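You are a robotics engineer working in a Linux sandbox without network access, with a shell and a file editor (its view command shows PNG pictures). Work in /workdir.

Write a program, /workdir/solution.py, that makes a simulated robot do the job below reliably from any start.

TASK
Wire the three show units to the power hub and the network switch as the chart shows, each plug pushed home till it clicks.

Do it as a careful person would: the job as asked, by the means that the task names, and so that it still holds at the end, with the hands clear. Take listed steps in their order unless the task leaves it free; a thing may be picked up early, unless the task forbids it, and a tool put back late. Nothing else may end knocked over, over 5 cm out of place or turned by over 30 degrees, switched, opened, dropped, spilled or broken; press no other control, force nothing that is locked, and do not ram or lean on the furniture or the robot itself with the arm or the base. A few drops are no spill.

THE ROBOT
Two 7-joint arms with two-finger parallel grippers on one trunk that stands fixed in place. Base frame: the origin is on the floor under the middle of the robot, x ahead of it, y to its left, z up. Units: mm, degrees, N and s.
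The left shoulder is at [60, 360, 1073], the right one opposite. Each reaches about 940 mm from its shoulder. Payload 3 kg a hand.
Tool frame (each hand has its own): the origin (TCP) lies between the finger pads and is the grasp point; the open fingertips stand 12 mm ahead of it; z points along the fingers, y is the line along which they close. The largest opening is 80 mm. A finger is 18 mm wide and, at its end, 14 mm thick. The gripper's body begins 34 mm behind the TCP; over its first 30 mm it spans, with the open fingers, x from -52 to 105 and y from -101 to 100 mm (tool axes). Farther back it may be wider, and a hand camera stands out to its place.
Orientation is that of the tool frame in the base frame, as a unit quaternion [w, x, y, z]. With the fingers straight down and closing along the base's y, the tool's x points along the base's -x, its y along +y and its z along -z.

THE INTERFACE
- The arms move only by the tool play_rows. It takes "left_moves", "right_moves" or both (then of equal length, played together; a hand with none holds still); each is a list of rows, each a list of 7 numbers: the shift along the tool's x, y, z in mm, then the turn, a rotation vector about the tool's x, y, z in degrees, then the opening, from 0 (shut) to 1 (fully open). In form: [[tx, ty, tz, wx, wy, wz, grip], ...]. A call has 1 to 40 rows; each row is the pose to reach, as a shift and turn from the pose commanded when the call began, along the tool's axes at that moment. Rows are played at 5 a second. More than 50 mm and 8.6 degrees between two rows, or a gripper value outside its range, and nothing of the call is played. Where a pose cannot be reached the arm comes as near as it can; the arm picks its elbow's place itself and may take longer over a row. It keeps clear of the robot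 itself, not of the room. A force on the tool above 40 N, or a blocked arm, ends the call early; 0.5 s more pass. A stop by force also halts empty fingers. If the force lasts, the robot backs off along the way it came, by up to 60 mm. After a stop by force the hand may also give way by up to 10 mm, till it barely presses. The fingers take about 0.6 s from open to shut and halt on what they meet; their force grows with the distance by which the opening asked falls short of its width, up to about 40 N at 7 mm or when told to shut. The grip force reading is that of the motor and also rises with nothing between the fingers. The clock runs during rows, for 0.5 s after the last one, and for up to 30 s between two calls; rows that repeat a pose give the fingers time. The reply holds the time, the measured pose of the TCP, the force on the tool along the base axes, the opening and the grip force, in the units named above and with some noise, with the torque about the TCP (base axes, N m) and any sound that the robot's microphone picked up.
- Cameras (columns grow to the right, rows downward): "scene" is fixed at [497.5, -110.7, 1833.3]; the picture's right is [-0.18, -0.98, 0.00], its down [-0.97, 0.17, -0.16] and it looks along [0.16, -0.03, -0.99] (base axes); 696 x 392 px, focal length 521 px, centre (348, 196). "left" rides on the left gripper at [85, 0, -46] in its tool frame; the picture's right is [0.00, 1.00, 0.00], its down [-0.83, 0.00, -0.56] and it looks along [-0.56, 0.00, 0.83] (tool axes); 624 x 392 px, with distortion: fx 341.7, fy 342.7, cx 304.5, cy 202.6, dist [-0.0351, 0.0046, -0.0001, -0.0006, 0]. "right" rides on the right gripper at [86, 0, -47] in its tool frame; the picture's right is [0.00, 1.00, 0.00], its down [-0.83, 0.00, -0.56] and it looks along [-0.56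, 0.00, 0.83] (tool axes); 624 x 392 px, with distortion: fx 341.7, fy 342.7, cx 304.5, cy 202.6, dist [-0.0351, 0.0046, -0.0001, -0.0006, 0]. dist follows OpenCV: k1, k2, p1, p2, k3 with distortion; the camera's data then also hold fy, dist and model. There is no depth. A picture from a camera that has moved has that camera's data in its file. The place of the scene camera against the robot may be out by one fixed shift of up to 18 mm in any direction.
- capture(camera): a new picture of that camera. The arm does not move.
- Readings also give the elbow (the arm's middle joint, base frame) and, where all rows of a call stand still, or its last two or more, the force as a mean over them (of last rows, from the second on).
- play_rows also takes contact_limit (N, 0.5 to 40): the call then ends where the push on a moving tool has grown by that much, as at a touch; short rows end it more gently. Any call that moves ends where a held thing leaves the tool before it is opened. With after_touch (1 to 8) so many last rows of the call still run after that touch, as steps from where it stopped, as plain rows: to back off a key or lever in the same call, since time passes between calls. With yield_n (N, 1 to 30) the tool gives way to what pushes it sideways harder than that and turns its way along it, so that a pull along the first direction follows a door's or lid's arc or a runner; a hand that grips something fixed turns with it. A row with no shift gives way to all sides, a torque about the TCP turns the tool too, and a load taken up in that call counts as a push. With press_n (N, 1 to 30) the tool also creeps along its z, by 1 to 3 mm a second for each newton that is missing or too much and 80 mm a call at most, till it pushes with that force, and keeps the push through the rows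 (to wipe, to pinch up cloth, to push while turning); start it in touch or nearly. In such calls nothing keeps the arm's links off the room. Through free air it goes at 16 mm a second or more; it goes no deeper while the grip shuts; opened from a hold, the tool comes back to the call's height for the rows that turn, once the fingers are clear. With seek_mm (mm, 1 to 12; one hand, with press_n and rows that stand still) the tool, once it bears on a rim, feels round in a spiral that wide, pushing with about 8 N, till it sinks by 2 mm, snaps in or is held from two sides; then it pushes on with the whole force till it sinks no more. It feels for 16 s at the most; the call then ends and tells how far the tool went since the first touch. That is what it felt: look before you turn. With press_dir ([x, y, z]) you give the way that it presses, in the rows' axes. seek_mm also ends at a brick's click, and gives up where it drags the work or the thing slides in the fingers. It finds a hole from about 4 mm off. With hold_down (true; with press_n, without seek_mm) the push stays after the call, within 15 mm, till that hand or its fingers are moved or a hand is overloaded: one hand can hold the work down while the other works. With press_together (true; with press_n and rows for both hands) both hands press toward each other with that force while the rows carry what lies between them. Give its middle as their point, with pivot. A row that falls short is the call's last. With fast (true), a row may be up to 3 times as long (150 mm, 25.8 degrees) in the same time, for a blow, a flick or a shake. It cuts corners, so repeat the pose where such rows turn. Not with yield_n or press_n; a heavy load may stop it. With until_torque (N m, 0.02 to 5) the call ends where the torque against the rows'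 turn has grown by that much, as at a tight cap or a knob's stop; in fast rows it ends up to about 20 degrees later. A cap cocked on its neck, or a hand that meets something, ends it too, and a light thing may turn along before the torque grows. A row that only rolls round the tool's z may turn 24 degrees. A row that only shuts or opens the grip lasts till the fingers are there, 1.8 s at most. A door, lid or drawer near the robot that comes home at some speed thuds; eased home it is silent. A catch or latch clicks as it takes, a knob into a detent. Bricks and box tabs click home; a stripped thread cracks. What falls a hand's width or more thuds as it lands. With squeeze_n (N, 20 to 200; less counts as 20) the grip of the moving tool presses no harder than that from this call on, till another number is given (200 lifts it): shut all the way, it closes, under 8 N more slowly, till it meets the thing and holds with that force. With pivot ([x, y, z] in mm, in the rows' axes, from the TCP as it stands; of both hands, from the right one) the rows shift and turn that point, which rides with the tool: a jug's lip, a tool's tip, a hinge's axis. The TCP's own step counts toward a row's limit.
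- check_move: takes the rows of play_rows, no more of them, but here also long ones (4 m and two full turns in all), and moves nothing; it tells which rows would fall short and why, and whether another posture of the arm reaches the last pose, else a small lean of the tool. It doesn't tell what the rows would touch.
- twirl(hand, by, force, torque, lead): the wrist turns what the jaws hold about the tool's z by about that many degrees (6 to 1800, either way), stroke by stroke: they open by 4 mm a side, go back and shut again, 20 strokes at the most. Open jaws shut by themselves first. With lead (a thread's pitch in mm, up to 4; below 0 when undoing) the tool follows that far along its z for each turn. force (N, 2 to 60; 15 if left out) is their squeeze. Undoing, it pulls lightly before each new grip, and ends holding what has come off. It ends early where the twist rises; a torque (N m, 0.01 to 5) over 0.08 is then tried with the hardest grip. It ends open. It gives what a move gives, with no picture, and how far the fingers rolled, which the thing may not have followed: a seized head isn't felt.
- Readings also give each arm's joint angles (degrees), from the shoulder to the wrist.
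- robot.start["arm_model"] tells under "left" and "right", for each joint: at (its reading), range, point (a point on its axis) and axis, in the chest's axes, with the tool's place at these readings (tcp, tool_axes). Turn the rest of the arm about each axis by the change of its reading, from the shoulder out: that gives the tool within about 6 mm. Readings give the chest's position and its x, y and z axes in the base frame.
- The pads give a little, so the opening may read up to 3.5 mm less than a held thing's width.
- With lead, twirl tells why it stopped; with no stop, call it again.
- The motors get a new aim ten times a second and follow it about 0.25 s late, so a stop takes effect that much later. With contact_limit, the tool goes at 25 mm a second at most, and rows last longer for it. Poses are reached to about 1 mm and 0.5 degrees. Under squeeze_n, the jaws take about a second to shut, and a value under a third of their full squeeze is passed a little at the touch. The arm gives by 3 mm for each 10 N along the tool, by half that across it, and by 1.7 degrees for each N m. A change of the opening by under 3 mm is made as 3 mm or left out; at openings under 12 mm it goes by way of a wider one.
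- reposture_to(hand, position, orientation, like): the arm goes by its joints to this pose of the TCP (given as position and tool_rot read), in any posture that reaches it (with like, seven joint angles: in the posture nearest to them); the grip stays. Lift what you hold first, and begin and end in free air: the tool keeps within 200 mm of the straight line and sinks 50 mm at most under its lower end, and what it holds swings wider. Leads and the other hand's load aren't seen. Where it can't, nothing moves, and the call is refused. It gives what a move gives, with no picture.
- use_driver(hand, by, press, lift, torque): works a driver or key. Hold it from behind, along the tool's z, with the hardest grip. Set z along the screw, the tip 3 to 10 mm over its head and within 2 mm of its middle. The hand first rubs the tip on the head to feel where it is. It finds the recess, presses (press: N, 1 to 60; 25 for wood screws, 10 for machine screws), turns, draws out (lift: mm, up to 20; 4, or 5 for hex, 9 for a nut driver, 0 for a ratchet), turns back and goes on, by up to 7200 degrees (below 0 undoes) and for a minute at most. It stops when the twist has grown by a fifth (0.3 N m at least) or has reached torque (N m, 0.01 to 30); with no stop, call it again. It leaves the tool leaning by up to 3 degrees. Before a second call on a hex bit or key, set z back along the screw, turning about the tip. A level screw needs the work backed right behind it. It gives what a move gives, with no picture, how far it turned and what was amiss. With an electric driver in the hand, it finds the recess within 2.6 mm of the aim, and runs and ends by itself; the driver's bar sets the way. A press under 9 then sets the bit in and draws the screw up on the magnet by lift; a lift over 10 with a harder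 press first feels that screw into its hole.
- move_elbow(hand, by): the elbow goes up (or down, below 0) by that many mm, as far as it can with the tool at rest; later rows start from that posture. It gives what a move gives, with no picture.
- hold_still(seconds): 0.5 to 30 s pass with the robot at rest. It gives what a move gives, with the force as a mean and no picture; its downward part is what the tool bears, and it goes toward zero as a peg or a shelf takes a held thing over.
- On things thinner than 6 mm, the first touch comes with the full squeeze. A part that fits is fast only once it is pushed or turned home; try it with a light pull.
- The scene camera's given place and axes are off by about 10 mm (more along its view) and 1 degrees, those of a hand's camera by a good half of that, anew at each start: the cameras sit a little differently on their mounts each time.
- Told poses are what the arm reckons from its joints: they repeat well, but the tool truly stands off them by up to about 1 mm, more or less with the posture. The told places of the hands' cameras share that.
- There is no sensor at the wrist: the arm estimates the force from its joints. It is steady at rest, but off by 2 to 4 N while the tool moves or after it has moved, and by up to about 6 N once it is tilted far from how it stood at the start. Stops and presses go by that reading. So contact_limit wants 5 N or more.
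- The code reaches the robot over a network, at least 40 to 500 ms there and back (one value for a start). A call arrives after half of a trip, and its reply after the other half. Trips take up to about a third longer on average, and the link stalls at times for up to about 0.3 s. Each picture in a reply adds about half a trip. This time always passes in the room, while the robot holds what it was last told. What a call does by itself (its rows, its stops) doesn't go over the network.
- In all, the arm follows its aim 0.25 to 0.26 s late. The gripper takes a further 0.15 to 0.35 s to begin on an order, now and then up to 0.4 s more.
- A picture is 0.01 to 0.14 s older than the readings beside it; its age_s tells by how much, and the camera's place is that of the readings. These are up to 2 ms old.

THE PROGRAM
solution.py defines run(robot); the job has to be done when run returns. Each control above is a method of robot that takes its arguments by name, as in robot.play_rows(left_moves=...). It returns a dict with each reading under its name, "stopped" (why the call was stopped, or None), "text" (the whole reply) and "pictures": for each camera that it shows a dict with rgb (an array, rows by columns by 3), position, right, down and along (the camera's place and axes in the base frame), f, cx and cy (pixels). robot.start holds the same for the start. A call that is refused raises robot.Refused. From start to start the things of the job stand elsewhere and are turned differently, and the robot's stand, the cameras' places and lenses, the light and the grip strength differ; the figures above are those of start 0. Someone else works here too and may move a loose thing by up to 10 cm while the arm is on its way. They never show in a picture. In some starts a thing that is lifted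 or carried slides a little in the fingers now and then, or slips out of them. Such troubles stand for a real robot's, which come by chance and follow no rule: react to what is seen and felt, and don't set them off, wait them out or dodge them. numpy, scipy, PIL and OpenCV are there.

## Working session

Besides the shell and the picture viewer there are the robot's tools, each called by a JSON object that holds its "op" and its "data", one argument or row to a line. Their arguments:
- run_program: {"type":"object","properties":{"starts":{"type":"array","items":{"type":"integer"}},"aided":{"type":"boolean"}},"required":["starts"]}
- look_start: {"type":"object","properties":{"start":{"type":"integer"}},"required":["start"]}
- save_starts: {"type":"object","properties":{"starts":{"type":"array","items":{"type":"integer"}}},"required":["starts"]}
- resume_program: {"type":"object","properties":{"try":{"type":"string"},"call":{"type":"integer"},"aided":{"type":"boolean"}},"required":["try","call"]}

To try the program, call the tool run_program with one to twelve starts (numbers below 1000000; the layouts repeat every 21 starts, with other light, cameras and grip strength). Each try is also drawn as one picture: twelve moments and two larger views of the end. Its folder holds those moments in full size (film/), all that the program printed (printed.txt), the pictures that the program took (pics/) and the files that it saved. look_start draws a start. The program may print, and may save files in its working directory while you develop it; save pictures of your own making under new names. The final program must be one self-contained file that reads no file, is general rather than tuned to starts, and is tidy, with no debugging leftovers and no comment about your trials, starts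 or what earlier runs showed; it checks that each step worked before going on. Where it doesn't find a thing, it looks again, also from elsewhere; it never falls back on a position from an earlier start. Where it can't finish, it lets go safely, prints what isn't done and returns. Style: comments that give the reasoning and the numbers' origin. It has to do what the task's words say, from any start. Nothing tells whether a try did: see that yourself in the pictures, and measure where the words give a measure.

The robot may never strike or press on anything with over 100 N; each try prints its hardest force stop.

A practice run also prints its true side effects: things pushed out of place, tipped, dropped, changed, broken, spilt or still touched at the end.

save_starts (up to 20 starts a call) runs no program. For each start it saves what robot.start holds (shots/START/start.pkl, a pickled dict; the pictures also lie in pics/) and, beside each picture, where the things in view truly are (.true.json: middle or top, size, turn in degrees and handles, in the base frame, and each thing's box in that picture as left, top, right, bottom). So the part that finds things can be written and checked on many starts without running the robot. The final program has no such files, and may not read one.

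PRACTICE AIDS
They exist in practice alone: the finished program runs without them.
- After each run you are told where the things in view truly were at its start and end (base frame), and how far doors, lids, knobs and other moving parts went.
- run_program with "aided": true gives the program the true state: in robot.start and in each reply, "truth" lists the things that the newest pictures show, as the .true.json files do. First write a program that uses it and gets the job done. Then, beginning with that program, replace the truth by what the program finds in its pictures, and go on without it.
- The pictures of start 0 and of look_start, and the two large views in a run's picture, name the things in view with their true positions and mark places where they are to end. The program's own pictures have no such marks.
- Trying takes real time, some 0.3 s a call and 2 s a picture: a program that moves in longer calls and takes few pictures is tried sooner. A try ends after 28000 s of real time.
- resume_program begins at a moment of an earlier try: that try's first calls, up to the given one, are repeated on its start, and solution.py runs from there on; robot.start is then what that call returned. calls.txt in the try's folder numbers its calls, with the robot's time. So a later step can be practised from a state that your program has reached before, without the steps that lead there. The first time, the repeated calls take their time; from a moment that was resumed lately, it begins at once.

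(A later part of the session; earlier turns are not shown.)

{"op": "run_program", "data": {
  "starts": [0,2,3,4,6,7,8,9,10,12,17,18],
  "aided": true
}}

```text
start 0: the program ran to its end; ended at 760 s after 421 calls; force stops 0; side effects: none; picture: runs/014_start0/film.png
truly, at the start (base frame, mm): red power lead middle [715.0, 140.0, 744.0]; red power plug middle [664.0, 310.0, 745.0], turned 12.0 degrees; red power plug middle [756.0, -32.0, 745.0], turned -173.0 degrees; blue network lead middle [642.0, -355.0, 744.0]; blue network plug middle [688.0, -528.0, 746.0], turned -168.0 degrees; blue network plug middle [582.0, -186.0, 747.0], turned 23.0 degrees; white power lead middle [713.0, 102.0, 744.0]; white power plug middle [652.0, -73.0, 746.0], turned 162.0 degrees; white power plug middle [764.0, 281.0, 745.0], turned -10.0 degrees; yellow network lead middle [731.0, -223.0, 744.0]; yellow network plug middle [662.0, 24.0, 746.0], turned 17.0 degrees; yellow network plug middle [767.0, -475.0, 746.0], turned -178.0 degrees; black power lead middle [626.0, -93.0, 742.0]; black power plug middle [634.0, 201.0, 745.0], turned -2.0 degrees; black power plug middle [609.0, -386.0, 745.0], turned 179.0 degrees; green network lead middle [736.0, -307.0, 743.0]
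truly, at the end (base frame, mm): red power lead middle [696.0, 130.0, 759.0]; red power plug middle [787.0, 189.0, 775.0], turned -87.0 degrees; red power plug middle [788.0, 64.0, 774.0], turned -90.0 degrees; blue network lead middle [701.0, -344.0, 762.0]; blue network plug middle [790.0, -430.0, 775.0], turned -90.0 degrees; blue network plug middle [790.0, -264.0, 775.0], turned -90.0 degrees; white power lead middle [709.0, 38.0, 757.0]; white power plug middle [788.0, -76.0, 774.0], turned -91.0 degrees; white power plug middle [788.0, 150.0, 774.0], turned -90.0 degrees; yellow network lead middle [695.0, -166.0, 756.0]; yellow network plug middle [790.0, 16.0, 775.0], turned -90.0 degrees; yellow network plug middle [790.0, -350.0, 775.0], turned -90.0 degrees; black power lead middle [688.0, 7.0, 757.0]; black power plug middle [788.0, 230.0, 774.0], turned -90.0 degrees; black power plug middle [788.0, -216.0, 774.0], turned -90.0 degrees; green network lead middle [704.0, -256.0, 757.0]

start 2: the program ran to its end; ended at 865 s after 426 calls; force stops 0; side effects: none; picture: runs/014_start2/film.png
truly, at the start (base frame, mm): red power lead middle [745.0, 241.0, 743.0]; red power plug middle [731.0, 418.0, 745.0], turned 5.0 degrees; red power plug middle [759.0, 64.0, 745.0], turned -175.0 degrees; blue network lead middle [719.0, -237.0, 745.0]; blue network plug middle [694.0, -414.0, 746.0], turned -180.0 degrees; blue network plug middle [784.0, -72.0, 747.0], turned -28.0 degrees; white power lead middle [683.0, 218.0, 743.0]; white power plug middle [672.0, 33.0, 745.0], turned 178.0 degrees; white power plug middle [687.0, 404.0, 745.0], turned 0.0 degrees; yellow network lead middle [630.0, -37.0, 744.0]; yellow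 network plug middle [665.0, 218.0, 746.0], turned -6.0 degrees; yellow network plug middle [587.0, -291.0, 747.0], turned 172.0 degrees; black power lead middle [594.0, -64.0, 742.0]; black power plug middle [553.0, 229.0, 745.0], turned 8.0 degrees; black power plug middle [638.0, -355.0, 745.0], turned -177.0 degrees; green network lead middle [743.0, -172.0, 743.0]
truly, at the end (base frame, mm): red power lead middle [704.0, 202.0, 763.0]; red power plug middle [788.0, 290.0, 774.0], turned -90.0 degrees; red power plug middle [788.0, 164.0, 774.0], turned -89.0 degrees; blue network lead middle [702.0, -243.0, 758.0]; blue network plug middle [789.0, -330.0, 775.0], turned -91.0 degrees; blue network plug middle [790.0, -164.0, 775.0], turned -90.0 degrees; white power lead middle [709.0, 144.0, 758.0]; white power plug middle [788.0, 24.0, 774.0], turned -90.0 degrees; white power plug middle [788.0, 250.0, 774.0], turned -90.0 degrees; yellow network lead middle [694.0, -69.0, 757.0]; yellow network plug middle [790.0, 116.0, 775.0], turned -90.0 degrees; yellow network plug middle [790.0, -250.0, 775.0], turned -90.0 degrees; black power lead middle [689.0, 106.0, 754.0]; black power plug middle [788.0, 330.0, 774.0], turned -90.0 degrees; black power plug middle [788.0, -116.0, 774.0], turned -90.0 degrees; green network lead middle [704.0, -155.0, 758.0]

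start 3: the program ran to its end; ended at 811 s after 400 calls; force stops 0; side effects: none; picture: runs/014_start3/film.png
truly, at the start (base frame, mm): red power lead middle [755.0, 310.0, 743.0]; red power plug middle [751.0, 488.0, 745.0], turned 1.0 degrees; red power plug middle [759.0, 133.0, 745.0], turned -179.0 degrees; blue network lead middle [625.0, -146.0, 744.0]; blue network plug middle [655.0, -323.0, 746.0], turned -174.0 degrees; blue network plug middle [588.0, 29.0, 746.0], turned 11.0 degrees; white power lead middle [689.0, 274.0, 743.0]; white power plug middle [673.0, 89.0, 745.0], turned 175.0 degrees; white power plug middle [705.0, 459.0, 745.0], turned -5.0 degrees; yellow network lead middle [659.0, 57.0, 743.0]; yellow network plug middle [648.0, 314.0, 746.0], turned 3.0 degrees; yellow network plug middle [671.0, -200.0, 746.0], turned -177.0 degrees; black power lead middle [616.0, 87.0, 742.0]; black power plug middle [617.0, 382.0, 745.0], turned -1.0 degrees; black power plug middle [608.0, -208.0, 745.0], turned 178.0 degrees; green network lead middle [732.0, -141.0, 743.0]
truly, at the end (base frame, mm): red power lead middle [726.0, 228.0, 767.0]; red power plug middle [787.0, 338.0, 774.0], turned -85.0 degrees; red power plug middle [787.0, 213.0, 774.0], turned -88.0 degrees; blue network lead middle [701.0, -194.0, 762.0]; blue network plug middle [790.0, -280.0, 775.0], turned -90.0 degrees; blue network plug middle [790.0, -114.0, 775.0], turned -90.0 degrees; white power lead middle [711.0, 198.0, 760.0]; white power plug middle [788.0, 74.0, 774.0], turned -90.0 degrees; white power plug middle [788.0, 300.0, 774.0], turned -90.0 degrees; yellow network lead middle [695.0, -16.0, 755.0]; yellow network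 plug middle [790.0, 166.0, 775.0], turned -90.0 degrees; yellow network plug middle [789.0, -200.0, 775.0], turned -90.0 degrees; black power lead middle [689.0, 157.0, 753.0]; black power plug middle [788.0, 380.0, 774.0], turned -90.0 degrees; black power plug middle [788.0, -66.0, 774.0], turned -90.0 degrees; green network lead middle [704.0, -106.0, 757.0]

start 4: the program ran to its end; ended at 942 s after 458 calls; force stops 0; side effects: none; picture: runs/014_start4/film.png
truly, at the start (base frame, mm): red power lead middle [693.0, 144.0, 744.0]; red power plug middle [627.0, 310.0, 746.0], turned 22.0 degrees; red power plug middle [753.0, -23.0, 745.0], turned -159.0 degrees; blue network lead middle [682.0, -369.0, 743.0]; blue network plug middle [666.0, -548.0, 746.0], turned 176.0 degrees; blue network plug middle [697.0, -191.0, 746.0], turned -5.0 degrees; white power lead middle [624.0, 142.0, 744.0]; white power plug middle [576.0, -37.0, 746.0], turned 166.0 degrees; white power plug middle [668.0, 323.0, 745.0], turned -10.0 degrees; yellow network lead middle [616.0, -75.0, 743.0]; yellow network plug middle [576.0, 180.0, 746.0], turned 8.0 degrees; yellow network plug middle [654.0, -329.0, 746.0], turned -171.0 degrees; black power lead middle [654.0, -149.0, 744.0]; black power plug middle [593.0, 140.0, 745.0], turned 22.0 degrees; black power plug middle [686.0, -443.0, 746.0], turned -176.0 degrees; green network lead middle [758.0, -332.0, 743.0]
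truly, at the end (base frame, mm): red power lead middle [697.0, 132.0, 757.0]; red power plug middle [788.0, 190.0, 774.0], turned -90.0 degrees; red power plug middle [788.0, 64.0, 774.0], turned -90.0 degrees; blue network lead middle [719.0, -317.0, 762.0]; blue network plug middle [790.0, -430.0, 775.0], turned -90.0 degrees; blue network plug middle [790.0, -264.0, 775.0], turned -90.0 degrees; white power lead middle [707.0, 39.0, 763.0]; white power plug middle [788.0, -76.0, 774.0], turned -90.0 degrees; white power plug middle [788.0, 150.0, 774.0], turned -90.0 degrees; yellow network lead middle [695.0, -166.0, 757.0]; yellow network plug middle [790.0, 16.0, 775.0], turned -90.0 degrees; yellow network plug middle [790.0, -350.0, 775.0], turned -90.0 degrees; black power lead middle [721.0, -25.0, 764.0]; black power plug middle [788.0, 229.0, 774.0], turned -87.0 degrees; black power plug middle [788.0, -216.0, 774.0], turned -90.0 degrees; green network lead middle [704.0, -256.0, 756.0]

start 6: the program ran to its end; ended at 967 s after 525 calls; force stops 1, the hardest at 45 N; side effects: none; picture: runs/014_start6/film.png
truly, at the start (base frame, mm): red power lead middle [741.0, 295.0, 743.0]; red power plug middle [726.0, 472.0, 745.0], turned 5.0 degrees; red power plug middle [756.0, 118.0, 745.0], turned -175.0 degrees; blue network lead middle [616.0, -182.0, 744.0]; blue network plug middle [663.0, -355.0, 746.0], turned -166.0 degrees; blue network plug middle [579.0, -7.0, 747.0], turned 7.0 degrees; white power lead middle [662.0, 252.0, 743.0]; white power plug middle [655.0, 67.0, 745.0], turned 173.0 degrees; white power plug middle [646.0, 437.0, 745.0], turned 8.0 degrees; yellow network lead middle [734.0, -4.0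, 745.0]; yellow network plug middle [696.0, 251.0, 747.0], turned 98.0 degrees; yellow network plug middle [775.0, -259.0, 747.0], turned 118.0 degrees; black power lead middle [599.0, 51.0, 742.0]; black power plug middle [591.0, 346.0, 745.0], turned 4.0 degrees; black power plug middle [571.0, -240.0, 745.0], turned 171.0 degrees; green network lead middle [760.0, -203.0, 744.0]
truly, at the end (base frame, mm): red power lead middle [720.0, 233.0, 767.0]; red power plug middle [788.0, 213.0, 774.0], turned -88.0 degrees; blue network lead middle [701.0, -194.0, 762.0]; blue network plug middle [790.0, -280.0, 775.0], turned -90.0 degrees; blue network plug middle [790.0, -114.0, 775.0], turned -90.0 degrees; white power lead middle [720.0, 201.0, 756.0]; white power plug middle [788.0, 74.0, 774.0], turned -91.0 degrees; white power plug middle [788.0, 300.0, 774.0], turned -90.0 degrees; yellow network lead middle [700.0, 3.0, 755.0]; yellow network plug middle [789.0, 166.0, 775.0], turned -90.0 degrees; yellow network plug middle [788.0, -198.0, 775.0], turned -96.0 degrees; black power lead middle [688.0, 154.0, 753.0]; black power plug middle [788.0, -66.0, 774.0], turned -90.0 degrees; green network lead middle [704.0, -106.0, 757.0]; green network plug middle [789.0, 26.0, 775.0], turned -90.0 degrees; green network plug middle [789.0, -240.0, 775.0], turned -90.0 degrees

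start 7: the program ran to its end; ended at 972 s after 465 calls; force stops 0; side effects: none; picture: runs/014_start7/film.png
truly, at the start (base frame, mm): red power lead middle [758.0, 311.0, 743.0]; red power plug middle [760.0, 489.0, 745.0], turned 0.0 degrees; red power plug middle [757.0, 133.0, 745.0], turned 180.0 degrees; blue network lead middle [681.0, -180.0, 743.0]; blue network plug middle [682.0, -359.0, 746.0], turned -180.0 degrees; blue network plug middle [681.0, 0.0, 746.0], turned 0.0 degrees; white power lead middle [676.0, 281.0, 743.0]; white power plug middle [690.0, 96.0, 745.0], turned -176.0 degrees; white power plug middle [662.0, 466.0, 745.0], turned 4.0 degrees; yellow network lead middle [658.0, -3.0, 743.0]; yellow network plug middle [653.0, 254.0, 746.0], turned 5.0 degrees; yellow network plug middle [647.0, -260.0, 746.0], turned 177.0 degrees; black power lead middle [625.0, 153.0, 742.0]; black power plug middle [623.0, 449.0, 745.0], turned 1.0 degrees; black power plug middle [628.0, -143.0, 745.0], turned -179.0 degrees; green network lead middle [790.0, -253.0, 745.0]
truly, at the end (base frame, mm): red power lead middle [697.0, 282.0, 758.0]; red power plug middle [788.0, 214.0, 774.0], turned -90.0 degrees; blue network lead middle [702.0, -194.0, 759.0]; blue network plug middle [790.0, -280.0, 775.0], turned -90.0 degrees; blue network plug middle [790.0, -114.0, 775.0], turned -90.0 degrees; white power lead middle [707.0, 189.0, 761.0]; white power plug middle [788.0, 74.0, 774.0], turned -90.0 degrees; white power plug middle [788.0, 300.0, 774.0], turned -89.0 degrees; yellow network lead middle [695.0, -16.0, 758.0]; yellow network plug middle [790.0, 166.0, 775.0], turned -90.0 degrees; yellow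 network plug middle [789.0, -200.0, 775.0], turned -90.0 degrees; black power lead middle [689.0, 160.0, 755.0]; black power plug middle [788.0, -66.0, 774.0], turned -90.0 degrees; green network lead middle [704.0, -106.0, 757.0]; green network plug middle [790.0, 26.0, 775.0], turned -90.0 degrees; green network plug middle [790.0, -240.0, 775.0], turned -90.0 degrees

start 8: the program ran to its end; ended at 867 s after 447 calls; force stops 0; side effects: none; picture: runs/014_start8/film.png
truly, at the start (base frame, mm): red power lead middle [776.0, 271.0, 743.0]; red power plug middle [821.0, 443.0, 745.0], turned -14.0 degrees; red power plug middle [735.0, 98.0, 745.0], turned 166.0 degrees; blue network lead middle [674.0, -189.0, 743.0]; blue network plug middle [655.0, -367.0, 746.0], turned 178.0 degrees; blue network plug middle [691.0, -10.0, 746.0], turned -1.0 degrees; white power lead middle [662.0, 238.0, 743.0]; white power plug middle [674.0, 53.0, 745.0], turned -176.0 degrees; white power plug middle [650.0, 423.0, 745.0], turned 4.0 degrees; yellow network lead middle [570.0, 45.0, 744.0]; yellow network plug middle [554.0, 300.0, 746.0], turned 0.0 degrees; yellow network plug middle [553.0, -206.0, 746.0], turned 163.0 degrees; black power lead middle [620.0, 9.0, 742.0]; black power plug middle [623.0, 303.0, 745.0], turned 10.0 degrees; black power plug middle [620.0, -286.0, 745.0], turned 180.0 degrees; green network lead middle [655.0, -157.0, 745.0]
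truly, at the end (base frame, mm): red power lead middle [697.0, 233.0, 757.0]; red power plug middle [788.0, 290.0, 774.0], turned -90.0 degrees; red power plug middle [788.0, 164.0, 774.0], turned -90.0 degrees; blue network lead middle [705.0, -233.0, 758.0]; blue network plug middle [789.0, -330.0, 775.0], turned -90.0 degrees; blue network plug middle [789.0, -164.0, 775.0], turned -90.0 degrees; white power lead middle [707.0, 138.0, 760.0]; white power plug middle [788.0, 24.0, 774.0], turned -90.0 degrees; white power plug middle [788.0, 250.0, 774.0], turned -90.0 degrees; yellow network lead middle [698.0, -75.0, 757.0]; yellow network plug middle [790.0, 116.0, 775.0], turned -90.0 degrees; yellow network plug middle [790.0, -250.0, 775.0], turned -90.0 degrees; black power lead middle [688.0, 109.0, 756.0]; black power plug middle [788.0, 330.0, 774.0], turned -90.0 degrees; black power plug middle [788.0, -116.0, 774.0], turned -90.0 degrees; green network lead middle [706.0, -158.0, 759.0]

start 9: the program ran to its end; ended at 2026 s after 1362 calls; force stops 1, the hardest at 40 N; side effects: wr white lead a on the floor; wr white lead b on the floor; wr yellow lead a on the floor; wr yellow lead b on the floor; picture: runs/014_start9/film.png
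truly, at the start (base frame, mm): red power lead middle [763.0, 249.0, 743.0]; red power plug middle [767.0, 427.0, 745.0], turned -1.0 degrees; red power plug middle [758.0, 71.0, 745.0], turned 179.0 degrees; blue network lead middle [739.0, -229.0, 770.0]; blue network plug middle [661.0, -385.0, 747.0], turned 159.0 degrees; blue network plug middle [837.0, -88.0, 810.0], turned -39.0 degrees; white power lead middle [642.0, 177.0, 743.0]; white power plug middle [648.0, -7.0, 745.0], turned -167.0 degrees; white power plug middle [667.0, 361.0, 745.0], turned -11.0 degrees; yellow network lead middle [704.0, 43.0, 743.0]; yellow network plug middle [746.0, 297.0, 746.0], turned -9.0 degrees; yellow network plug middle [662.0, -211.0, 746.0], turned 170.0 degrees; black power lead middle [634.0, -107.0, 743.0]; black power plug middle [607.0, 184.0, 745.0], turned 23.0 degrees; black power plug middle [631.0, -402.0, 745.0], turned -177.0 degrees; green network lead middle [620.0, -125.0, 745.0]
truly, at the end (base frame, mm): red power lead middle [697.0, 232.0, 758.0]; red power plug middle [788.0, 290.0, 774.0], turned -90.0 degrees; red power plug middle [788.0, 164.0, 774.0], turned -90.0 degrees; blue network lead middle [702.0, -244.0, 759.0]; blue network plug middle [790.0, -330.0, 775.0], turned -90.0 degrees; blue network plug middle [790.0, -164.0, 775.0], turned -90.0 degrees; white power lead middle [591.0, 1.0, 5.0]; white power plug middle [518.0, 31.0, 5.0], turned 31.0 degrees; white power plug middle [506.0, 65.0, 5.0], turned 84.0 degrees; yellow network lead middle [485.0, -173.0, 3.0]; yellow network plug middle [423.0, -347.0, 6.0], turned 127.0 degrees; yellow network plug middle [317.0, -71.0, 6.0], turned 92.0 degrees; black power lead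 middle [689.0, 111.0, 755.0]; black power plug middle [788.0, 330.0, 774.0], turned -90.0 degrees; black power plug middle [788.0, -116.0, 774.0], turned -90.0 degrees; green network lead middle [702.0, -155.0, 762.0]

start 10: the program ran to its end; ended at 850 s after 462 calls; force stops 0; side effects: none; picture: runs/014_start10/film.png
truly, at the start (base frame, mm): red power lead middle [748.0, 203.0, 743.0]; red power plug middle [740.0, 380.0, 745.0], turned 2.0 degrees; red power plug middle [755.0, 25.0, 745.0], turned -178.0 degrees; blue network lead middle [600.0, -157.0, 743.0]; blue network plug middle [621.0, -335.0, 746.0], turned -173.0 degrees; blue network plug middle [580.0, 21.0, 750.0], turned 7.0 degrees; white power lead middle [706.0, 198.0, 743.0]; white power plug middle [712.0, 12.0, 745.0], turned -178.0 degrees; white power plug middle [700.0, 384.0, 745.0], turned 2.0 degrees; yellow network lead middle [661.0, -9.0, 743.0]; yellow network plug middle [664.0, 249.0, 746.0], turned -1.0 degrees; yellow network plug middle [658.0, -266.0, 746.0], turned 179.0 degrees; black power lead middle [568.0, -47.0, 742.0]; black power plug middle [616.0, 245.0, 745.0], turned -6.0 degrees; black power plug middle [553.0, -339.0, 745.0], turned -172.0 degrees; green network lead middle [725.0, -265.0, 743.0]
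truly, at the end (base frame, mm): red power lead middle [697.0, 178.0, 757.0]; red power plug middle [788.0, 240.0, 774.0], turned -90.0 degrees; red power plug middle [788.0, 114.0, 774.0], turned -90.0 degrees; blue network lead middle [701.0, -294.0, 762.0]; blue network plug middle [790.0, -380.0, 775.0], turned -90.0 degrees; blue network plug middle [790.0, -214.0, 775.0], turned -90.0 degrees; white power lead middle [709.0, 90.0, 756.0]; white power plug middle [788.0, -26.0, 774.0], turned -90.0 degrees; white power plug middle [788.0, 200.0, 774.0], turned -88.0 degrees; yellow network lead middle [695.0, -117.0, 755.0]; yellow network plug middle [790.0, 66.0, 775.0], turned -90.0 degrees; yellow network plug middle [790.0, -300.0, 775.0], turned -90.0 degrees; black power lead middle [688.0, 59.0, 755.0]; black power plug middle [788.0, 280.0, 774.0], turned -90.0 degrees; black power plug middle [788.0, -166.0, 774.0], turned -90.0 degrees; green network lead middle [704.0, -206.0, 757.0]

start 12: the program ran to its end; ended at 661 s after 353 calls; force stops 0; side effects: none; picture: runs/014_start12/film.png
truly, at the start (base frame, mm): red power lead middle [772.0, 146.0, 743.0]; red power plug middle [767.0, 324.0, 745.0], turned 2.0 degrees; red power plug middle [777.0, -32.0, 745.0], turned -178.0 degrees; blue network lead middle [583.0, -213.0, 743.0]; blue network plug middle [606.0, -391.0, 746.0], turned -173.0 degrees; blue network plug middle [560.0, -35.0, 746.0], turned 7.0 degrees; white power lead middle [692.0, 177.0, 743.0]; white power plug middle [689.0, -9.0, 745.0], turned 179.0 degrees; white power plug middle [694.0, 363.0, 745.0], turned -1.0 degrees; yellow network lead middle [639.0, -142.0, 743.0]; yellow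 network plug middle [612.0, 114.0, 746.0], turned 4.0 degrees; yellow network plug middle [674.0, -397.0, 746.0], turned -172.0 degrees; black power lead middle [601.0, -19.0, 742.0]; black power plug middle [593.0, 276.0, 745.0], turned 2.0 degrees; black power plug middle [612.0, -315.0, 745.0], turned -178.0 degrees; green network lead middle [697.0, -319.0, 743.0]
truly, at the end (base frame, mm): red power lead middle [705.0, 101.0, 762.0]; red power plug middle [788.0, 190.0, 774.0], turned -90.0 degrees; red power plug middle [788.0, 64.0, 774.0], turned -88.0 degrees; blue network lead middle [701.0, -344.0, 762.0]; blue network plug middle [790.0, -430.0, 775.0], turned -90.0 degrees; blue network plug middle [790.0, -264.0, 775.0], turned -90.0 degrees; white power lead middle [709.0, 44.0, 758.0]; white power plug middle [788.0, -76.0, 774.0], turned -90.0 degrees; white power plug middle [788.0, 150.0, 774.0], turned -90.0 degrees; yellow network lead middle [695.0, -167.0, 756.0]; yellow network plug middle [790.0, 16.0, 775.0], turned -90.0 degrees; yellow network plug middle [790.0, -350.0, 775.0], turned -90.0 degrees; black power lead middle [688.0, 6.0, 754.0]; black power plug middle [788.0, 230.0, 774.0], turned -90.0 degrees; black power plug middle [788.0, -216.0, 774.0], turned -90.0 degrees; green network lead middle [704.0, -256.0, 757.0]

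start 17: the program ran to its end; ended at 825 s after 404 calls; force stops 0; side effects: none; picture: runs/014_start17/film.png
truly, at the start (base frame, mm): red power lead middle [728.0, 298.0, 743.0]; red power plug middle [740.0, 475.0, 745.0], turned -1.0 degrees; red power plug middle [700.0, 123.0, 745.0], turned 166.0 degrees; blue network lead middle [773.0, -253.0, 743.0]; blue network plug middle [777.0, -432.0, 746.0], turned -177.0 degrees; blue network plug middle [785.0, -74.0, 746.0], turned -8.0 degrees; white power lead middle [630.0, 236.0, 743.0]; white power plug middle [607.0, 51.0, 745.0], turned 173.0 degrees; white power plug middle [654.0, 420.0, 745.0], turned -7.0 degrees; yellow network lead middle [766.0, 92.0, 744.0]; yellow network plug middle [792.0, 348.0, 747.0], turned -5.0 degrees; yellow network plug middle [756.0, -165.0, 748.0], turned -177.0 degrees; black power lead middle [656.0, 150.0, 742.0]; black power plug middle [696.0, 443.0, 745.0], turned -8.0 degrees; black power plug middle [616.0, -143.0, 745.0], turned 172.0 degrees; green network lead middle [666.0, -226.0, 743.0]
truly, at the end (base frame, mm): red power lead middle [697.0, 233.0, 758.0]; red power plug middle [788.0, 290.0, 774.0], turned -90.0 degrees; red power plug middle [788.0, 164.0, 774.0], turned -90.0 degrees; blue network lead middle [702.0, -244.0, 757.0]; blue network plug middle [790.0, -330.0, 775.0], turned -90.0 degrees; blue network plug middle [790.0, -164.0, 775.0], turned -90.0 degrees; white power lead middle [707.0, 139.0, 763.0]; white power plug middle [788.0, 24.0, 774.0], turned -90.0 degrees; white power plug middle [788.0, 250.0, 774.0], turned -90.0 degrees; yellow network lead middle [695.0, -66.0, 756.0]; yellow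 network plug middle [789.0, 116.0, 775.0], turned -90.0 degrees; yellow network plug middle [789.0, -250.0, 775.0], turned -91.0 degrees; black power lead middle [689.0, 108.0, 754.0]; black power plug middle [788.0, 330.0, 774.0], turned -90.0 degrees; black power plug middle [788.0, -116.0, 774.0], turned -90.0 degrees; green network lead middle [703.0, -156.0, 759.0]

start 18: the program ran to its end; ended at 938 s after 490 calls; force stops 1, the hardest at 40 N; side effects: none; picture: runs/014_start18/film.png
truly, at the start (base frame, mm): red power lead middle [758.0, 185.0, 743.0]; red power plug middle [758.0, 363.0, 745.0], turned 0.0 degrees; red power plug middle [758.0, 8.0, 745.0], turned -180.0 degrees; blue network lead middle [617.0, -268.0, 746.0]; blue network plug middle [579.0, -439.0, 747.0], turned 111.0 degrees; blue network plug middle [712.0, -120.0, 747.0], turned 46.0 degrees; white power lead middle [693.0, 144.0, 743.0]; white power plug middle [707.0, -41.0, 745.0], turned -176.0 degrees; white power plug middle [679.0, 330.0, 745.0], turned 4.0 degrees; yellow network lead middle [641.0, -159.0, 743.0]; yellow network plug middle [667.0, 96.0, 746.0], turned -5.0 degrees; yellow network plug middle [637.0, -416.0, 746.0], turned -176.0 degrees; black power lead middle [610.0, -15.0, 742.0]; black power plug middle [638.0, 279.0, 745.0], turned -6.0 degrees; black power plug middle [581.0, -309.0, 745.0], turned 173.0 degrees; green network lead middle [742.0, -338.0, 743.0]
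truly, at the end (base frame, mm): red power lead middle [699.0, 139.0, 761.0]; red power plug middle [788.0, 64.0, 774.0], turned 92.0 degrees; blue network lead middle [701.0, -344.0, 763.0]; blue network plug middle [789.0, -430.0, 775.0], turned -90.0 degrees; blue network plug middle [790.0, -264.0, 775.0], turned -90.0 degrees; white power lead middle [708.0, 39.0, 757.0]; white power plug middle [788.0, -76.0, 774.0], turned -90.0 degrees; white power plug middle [788.0, 150.0, 774.0], turned -90.0 degrees; yellow network lead middle [695.0, -165.0, 756.0]; yellow network plug middle [790.0, 16.0, 775.0], turned -90.0 degrees; yellow network plug middle [789.0, -350.0, 775.0], turned -91.0 degrees; black power lead middle [688.0, 6.0, 759.0]; black power plug middle [788.0, 230.0, 774.0], turned -90.0 degrees; black power plug middle [788.0, -216.0, 774.0], turned -91.0 degrees; green network lead middle [704.0, -256.0, 757.0]; green network plug middle [789.0, -124.0, 775.0], turned -90.0 degrees
```

```bash
cd /workdir; python3 dev/steps.py 014_start9 | head -24 | cut -c1-190;  python3 dev/steps.py 014_start6 014_start18 | cut -c1-190; for r in 0 2 3 4 7 8 10 12 17; do python3 dev/steps.py 014_start$r | grep -v "D c[0-9.]* gap[0-9.]* \(draw_out \)\?SNAP$\|END" | cut -c1-190; done
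```

```text
== 014_start9
  49 L yellow[747 297 744] h79 m0.54 -> server network ASIDE | z744.7 t-1.4 r3 m0.69 | p3 r-16 w14.0 q-0.2 D c3.5 gap13.3 lay_down
  79 L red[767 426 744] h87 m0.80 -> hub 12 V DRAG | z744.3 t0.3 r0 m0.86 | p10 r0 w10.2 q3.9 D c0.0 gap8.8 draw_out thud nosnap SNAP
 111 L red[678 103 744] h-36 m0.81 -> server power | z744.2 t0.4 r0 m0.84 | p10 r0 w10.2 q3.8 D c0.0 FORCE:touch_down gap8.8 SNAP
 141 R green[685 -325 744] h-64 m0.83 -> switch 2 ASIDE | z750.1 t0.7 r-3 m0.75 | p11 r0 w14.0 q4.3 D c0.0 gap12.9 lay_down
 171 R blue[659 -387 744] h-113 m0.80 -> switch 3 DRAG | z746.2 t-0.1 r-2 m0.82 | p22 r0 w14.0 q-1.1 move c13.2 gap12.6 draw_out lay_down
 202 R blue[676 -126 744] h83 m0.75 -> miner network | z745.5 t-0.4 r2 m0.83 | p10 r0 w14.0 q4.6 D c0.0 gap12.9 SNAP
 232 R blue[648 -433 744] h-85 m0.84 -> switch 3 | z746.3 t-1.5 r0 m0.85 | p8 r-0 w14.0 q5.0 D c0.0 gap12.9 SNAP
 262 L black[602 182 744] h77 m0.68 -> hub 5 V | z744.9 t2.2 r0 m0.79 | p12 r-0 w10.2 q4.2 D c0.0 gap8.8 thud SNAP
 292 R black[612 -175 744] h-93 m0.69 -> miner power | z745.6 t1.5 r0 m0.63 | p6 r-8 w10.2 q2.6 D c1.0 gap8.8 SNAP
 322 R green[562 72 744] h94 m0.69 -> node network | z745.4 t-1.0 r-1 m0.78 | p9 r-0 w14.0 q4.6 D c0.0 gap12.9 SNAP
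 352 R green[598 -334 744] h-93 m0.70 -> switch 2 | z745.6 t-0.6 r0 m0.79 | p9 r0 w14.0 q4.7 D c0.0 gap12.9 SNAP
 382 None
 416 None
 450 None
 484 None
 518 None
 552 None
 586 None
 620 None
 654 None
 688 None
 722 None
 756 None
== 014_start6
  43 L red[724 471 745] h94 m0.75 -> hub 12 V DRAG | z744.4 t-0.1 r0 m0.87 | p10 r-0 w10.2 q3.7 D c0.0 gap9.0 draw_out SNAP
  67 L red[686 181 745] h-28 m0.73 -> server power | z745.3 t-3.7 r0 m0.82 | p0 r-8 w10.2 q2.9 D c0.9 gap8.8 SNAP
  97 R green[770 -410 745] h-84 m0.61 -> switch 2 DRAG | z745.7 t-0.6 r-1 m0.77 | p9 r-0 w14.0 q3.8 D c0.0 gap13.1 draw_out SNAP
 128 L green[723 -64 745] h6 m0.66 -> node network | z746.2 t-4.4 r1 m0.82 | p6 r-0 w14.0 q5.0 D c0.0 gap13.3 SNAP
 158 L white[655 68 745] h-96 m0.93 -> node power ASIDE | z746.0 t0.2 r0 m0.64 | p10 r0 w10.2 q5.0 D c0.0 gap9.0 lay_down
 188 L yellow[705 243 745] h87 m0.25 -> server network DRAG | z745.8 t0.6 r91 m0.59 | p-7 r-8 w11.5 q-1.0 move c14.8 gap11.9 draw_out POP:draw_out lay_down
[225 t=411] unseated server power
 237 L red[593 137 745] h-75 m0.90 -> server power | z744.3 t0.2 r0 m0.85 | p4 r8 w10.2 q1.3 D c1.7 gap8.7 nosnap SNAP
 268 R yellow[752 -167 745] h-36 m0.48 -> switch 1 | z747.2 t0.5 r-91 m0.70 | p10 r11 w11.5 q1.3 move c11.7 gap11.7 turn_over
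 292 R yellow[683 -254 745] h-83 m0.53 -> switch 1 | z746.3 t-1.3 r0 m0.68 | p9 r0 w14.0 q4.5 D c0.0 gap13.1 SNAP
 316 L yellow[669 247 745] h96 m0.36 -> server network | z745.2 t-1.3 r1 m0.68 | p3 r4 w14.0 q2.9 D c0.9 gap12.9 SNAP
 339 R blue[579 -7 745] h97 m0.83 -> miner network | z747.0 t-1.8 r2 m0.85 | p8 r-0 w14.0 q5.0 D c0.0 gap13.3 SNAP
 362 R blue[664 -380 745] h-77 m0.79 -> switch 3 | z746.0 t-0.7 r1 m0.84 | p9 r-0 w14.0 q4.1 D c0.0 gap13.1 SNAP
 386 L white[648 423 745] h93 m0.92 -> hub 19 V | z745.3 t-0.5 r0 m0.78 | p10 r-0 w10.2 q4.7 D c0.0 gap9.2 SNAP
 409 L white[668 47 745] h-75 m0.33 -> node power | z747.5 t-6.8 r0 m0.41 | p3 r-8 w10.2 q3.2 move c11.2 gap8.8 lay_down
 433 L white[610 85 745] h-106 m0.82 -> node power | z745.6 t-1.4 r0 m0.54 | p3 r-8 w10.2 q3.2 D c0.7 gap9.0 nosnap SNAP FORCE:press
 458 R black[571 -239 745] h-99 m0.80 -> miner power | z745.7 t-0.0 r0 m0.75 | p10 r-0 w10.2 q3.6 D c0.0 gap9.0 SNAP
 481 L black[587 412 745] h80 m0.76 -> hub 5 V | z745.3 t0.7 r0 m0.82 | p11 r-0 w10.2 q4.5 D c0.0 gap9.0 SNAP
[525 t=967] Not plugged in: 
[525 t=967] END real 1221 cpu 80
== 014_start18
  43 L yellow[666 96 745] h84 m0.58 -> server network ASIDE | z744.8 t-1.6 r1 m0.75 | p8 r0 w14.0 q4.4 D c0.2 gap13.0 lay_down
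  66 L red[756 362 745] h89 m0.74 -> hub 12 V DRAG | z744.4 t0.2 r0 m0.87 | p10 r-0 w10.2 q3.5 D c0.0 gap8.8 draw_out nosnap nosnap lay_down
  96 R blue[711 -116 745] h52 m0.45 -> miner network ASIDE | z747.4 t1.9 r89 m0.82 | p12 r0 w11.5 q3.1 move c10.4 gap11.8 turn_over thud
 119 R green[748 -130 745] h86 m0.46 -> node network | z746.8 t-0.6 r4 m0.79 | p9 r-14 w14.0 q-0.3 D c3.1 FORCE:touch_down
 138 R green[750 -130 745] h85 m0.50 -> node network | z746.4 t-0.3 r5 m0.78 | p15 r-0 w0.0 q0.0 rake c0.2 rake
 161 R green[688 -136 745] h109 m0.53 -> node network | z746.2 t-0.3 r4 m0.77 | p4 r0 w14.0 q5.0 D c0.2 gap13.0 SNAP
 185 R green[701 -450 745] h-68 m0.54 -> switch 2 | z745.7 t-0.0 r-0 m0.78 | p10 r4 w14.0 q2.1 D c1.0 gap13.0 SNAP
 209 L white[706 -37 745] h-86 m0.90 -> node power | z745.1 t0.6 r0 m0.72 | p5 r8 w10.2 q2.3 move c11.3 gap8.8 lay_down
 232 R white[681 -48 745] h-93 m0.90 -> node power | z746.5 t0.5 r0 m0.65 | p11 r-0 w10.2 q4.3 D c0.6 gap8.8 SNAP
 255 L white[671 222 745] h83 m0.78 -> hub 19 V | z745.1 t0.2 r0 m0.75 | p10 r4 w10.2 q2.7 D c0.7 gap8.8 nosnap SNAP
 279 L red[670 388 745] h94 m0.79 -> hub 12 V | z746.0 t11.5 r0 m0.87 | p16 r0 w10.2 q3.7 D c0.2 gap8.8 SNAP
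 303 L red[625 1 745] h-77 m0.80 -> server power | z744.7 t0.2 r0 m0.84 | p4 r-8 w10.2 q1.9 D c1.6 gap8.2 SNAP
 327 R black[588 -307 745] h-99 m0.52 -> miner power | z745.6 t1.3 r0 m0.56 | p5 r-8 w10.2 q1.5 D c1.6 gap8.8 SNAP
 350 L black[667 283 745] h72 m0.72 -> hub 5 V | z744.5 t0.7 r0 m0.84 | p11 r0 w10.2 q3.5 D c0.0 gap8.8 SNAP
 373 L yellow[580 200 745] h114 m0.66 -> server network | z745.1 t-2.3 r2 m0.71 | p8 r-0 w14.0 q4.9 D c2.5 gap13.0 SNAP
 397 R yellow[622 -371 745] h-121 m0.48 -> switch 1 | z746.4 t1.2 r-3 m0.59 | p11 r-0 w14.0 q4.1 D c1.0 gap13.0 SNAP
 420 R blue[586 -58 745] h85 m0.79 -> miner network | z746.1 t-0.4 r1 m0.84 | p10 r-0 w14.0 q4.1 D c0.0 gap13.0 SNAP
 444 R blue[546 -487 745] h-112 m0.87 -> switch 3 | z746.3 t-1.1 r3 m0.81 | p3 r-8 w14.0 q2.0 D c1.3 gap13.0 SNAP
[490 t=938] Not plugged in: 
[490 t=938] END real 993 cpu 67
== 014_start0
  91 R yellow[654 22 745] h113 m0.42 -> server network ASIDE | z746.1 t0.7 r2 m0.65 | p17 r-0 w14.0 q3.2 D c0.7 gap13.2 lay_down
 162 R yellow[774 -489 745] h-83 m0.50 -> switch 1 | z745.2 t0.0 r-1 m0.69 | p0 r-0 w14.0 q4.8 move c10.9 gap13.2 lay_down
 185 R green[744 -100 745] h87 m0.55 -> node network | z746.1 t0.8 r4 m0.76 | p1 r-16 w14.0 q-0.2 move c13.9 gap13.3 lay_down
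[421 t=760] Not plugged in: 
== 014_start2
  92 R green[773 -376 744] h-84 m0.57 -> switch 2 | z745.6 t-1.3 r-1 m0.81 | p-17 r-0 w14.0 q2.9 move c11.6 gap13.3 lay_down
 164 L yellow[664 218 744] h82 m0.49 -> server network ASIDE | z745.1 t-0.4 r1 m0.64 | p4 r-4 w14.0 q2.9 D c0.7 gap13.4 lay_down
 307 L yellow[600 170 744] h91 m0.60 -> server network | z744.5 t-0.7 r1 m0.67 | p9 r-0 w14.0 q4.5 D c0.0 gap13.3 nosnap nosnap lay_down
[426 t=865] Not plugged in: 
== 014_start3
  43 L yellow[647 313 745] h92 m0.53 -> server network ASIDE | z745.0 t-1.4 r1 m0.70 | p9 r0 w14.0 q4.4 D c0.0 gap13.1 lay_down
  66 L red[750 486 745] h91 m0.79 -> hub 12 V DRAG | z744.2 t0.1 r0 m0.87 | p10 r0 w10.2 q3.3 D c0.1 gap9.0 draw_out nosnap SNAP
 116 R yellow[668 -125 745] h-86 m0.48 -> switch 1 ASIDE | z746.7 t-1.0 r1 m0.67 | p9 r0 w14.0 q4.7 D c0.0 gap13.1 lay_down
 355 L black[622 421 745] h75 m0.63 -> hub 5 V | z745.2 t1.1 r0 m0.82 | p11 r0 w10.2 q4.1 D c0.0 gap9.0 nosnap SNAP
[400 t=810] Not plugged in: 
== 014_start4
  91 R blue[698 -190 745] h84 m0.69 -> miner network ASIDE | z746.7 t-0.8 r1 m0.83 | p9 r-0 w14.0 q4.5 D c0.0 gap13.1 lay_down
 114 R green[737 -124 745] h94 m0.52 -> node network | z746.3 t0.7 r5 m0.78 | p11 r-11 w14.0 q-0.3 D c2.8
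 133 R green[737 -125 745] h94 m0.52 -> node network | z746.7 t-0.4 r4 m0.78 | p15 r-0 w0.0 q0.0 rake c0.2 rake
 204 L black[598 133 745] h109 m0.67 -> hub 5 V | z744.9 t-0.6 r0 m0.33 | p-1 r0 w10.2 q0.9 move c14.2 gap8.8 lay_down
 296 L white[644 213 745] h84 m0.85 -> hub 19 V | z745.9 t-0.0 r0 m0.70 | p10 r0 w10.2 q5.0 D c0.0 gap9.0 touch:push_home SNAP
 319 R yellow[653 -321 745] h-91 m0.58 -> switch 1 ASIDE | z745.5 t-0.8 r-1 m0.72 | p9 r-0 w14.0 q3.3 D c0.1 gap13.1 lay_down
[458 t=941] Not plugged in: 
== 014_start7
  43 R blue[680 -1 745] h89 m0.78 -> miner network ASIDE | z745.7 t-0.6 r1 m0.84 | p3 r4 w14.0 q2.1 D c1.1 gap13.3 lay_down
 128 L yellow[652 253 745] h94 m0.63 -> server network ASIDE | z744.8 t-1.0 r2 m0.70 | p9 r-0 w14.0 q4.2 D c0.0 gap13.1 lay_down
 279 R yellow[649 -222 745] h-87 m0.69 -> switch 1 ASIDE | z745.5 t-0.9 r0 m0.71 | p3 r8 w14.0 q2.3 D c1.2 gap13.1 lay_down
[465 t=971] Not plugged in: 
== 014_start8
  43 L red[818 440 745] h74 m0.75 -> hub 12 V DRAG | z744.3 t-0.6 r0 m0.86 | p-17 r-4 w10.2 q1.2 move c12.3 gap9.0 draw_out lay_down
 138 L white[640 312 745] h87 m0.88 -> hub 19 V | z745.3 t-0.8 r0 m0.65 | p15 r-0 w0.0 q0.0 rake c0.2 rake
 161 L white[615 308 745] h103 m0.91 -> hub 19 V | z744.9 t-0.1 r0 m0.66 | p-0 r8 w4.4 q2.6 move c12.4 gap2.3 lay_down
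 213 R green[730 -345 745] h-78 m0.60 -> switch 2 | z745.4 t0.2 r0 m0.79 | p4 r14 w14.0 q0.2 D c2.5 gap13.5 nosnap SNAP
 261 R yellow[667 -197 745] h-98 m0.65 -> switch 1 ASIDE | z746.0 t-4.4 r3 m0.66 | p-0 r4 w14.0 q3.2 D c1.0 gap13.0 lay_down
[447 t=866] Not plugged in: 
== 014_start10
  43 L red[738 378 745] h92 m0.74 -> hub 12 V DRAG | z744.7 t-0.4 r0 m0.85 | p10 r-0 w10.2 q4.3 D c0.0 gap9.0 draw_out nosnap SNAP
  98 R white[709 14 745] h-82 m0.75 -> node power | z746.2 t1.6 r0 m0.47 | p12 r8 w10.2 q1.9 D c1.1 gap8.5 nosnap SNAP
 122 L white[684 271 745] h83 m0.57 -> hub 19 V | None
 140 L white[684 271 745] h82 m0.33 -> hub 19 V | None
 159 R white[728 -52 745] h-96 m0.01 -> hub 19 V | None
 178 R yellow[658 -266 745] h-89 m0.65 -> switch 1 ASIDE | z745.7 t-1.7 r-1 m0.67 | p8 r-0 w14.0 q4.7 D c0.0 gap13.0 lay_down
 202 L white[685 270 745] h82 m0.43 -> hub 19 V | z746.6 t-0.2 r0 m0.45 | p-0 r8 w4.4 q3.0 move c13.2 gap3.0 lay_down
[462 t=849] Not plugged in: 
== 014_start12
 120 L white[673 221 744] h84 m0.87 -> hub 19 V | z744.9 t0.5 r0 m0.70 | p11 r-0 w10.2 q4.5 D c0.0 gap9.0 touch:push_home SNAP
 236 R black[612 -313 744] h-88 m0.74 -> miner power | z745.5 t0.8 r0 m0.55 | p5 r-8 w10.2 q2.1 D c1.2 gap9.0 touch:push_home nosnap SNAP
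[353 t=661] Not plugged in: 
== 014_start17
  43 R yellow[756 -164 745] h-84 m0.52 -> switch 1 | z747.7 t1.5 r7 m0.63 | p15 r0 w0.0 q0.0 rake c0.2 rake
 169 L red[702 119 745] h-94 m0.76 -> server power | z744.5 t1.0 r0 m0.83 | p1 r11 w10.2 q1.0 move c12.1 gap8.8 lay_down
 358 L white[639 315 745] h89 m0.93 -> hub 19 V | z745.7 t0.6 r0 m0.73 | p11 r0 w10.2 q4.4 D c0.0 gap8.8 nosnap SNAP
[404 t=825] Not plugged in: 
```

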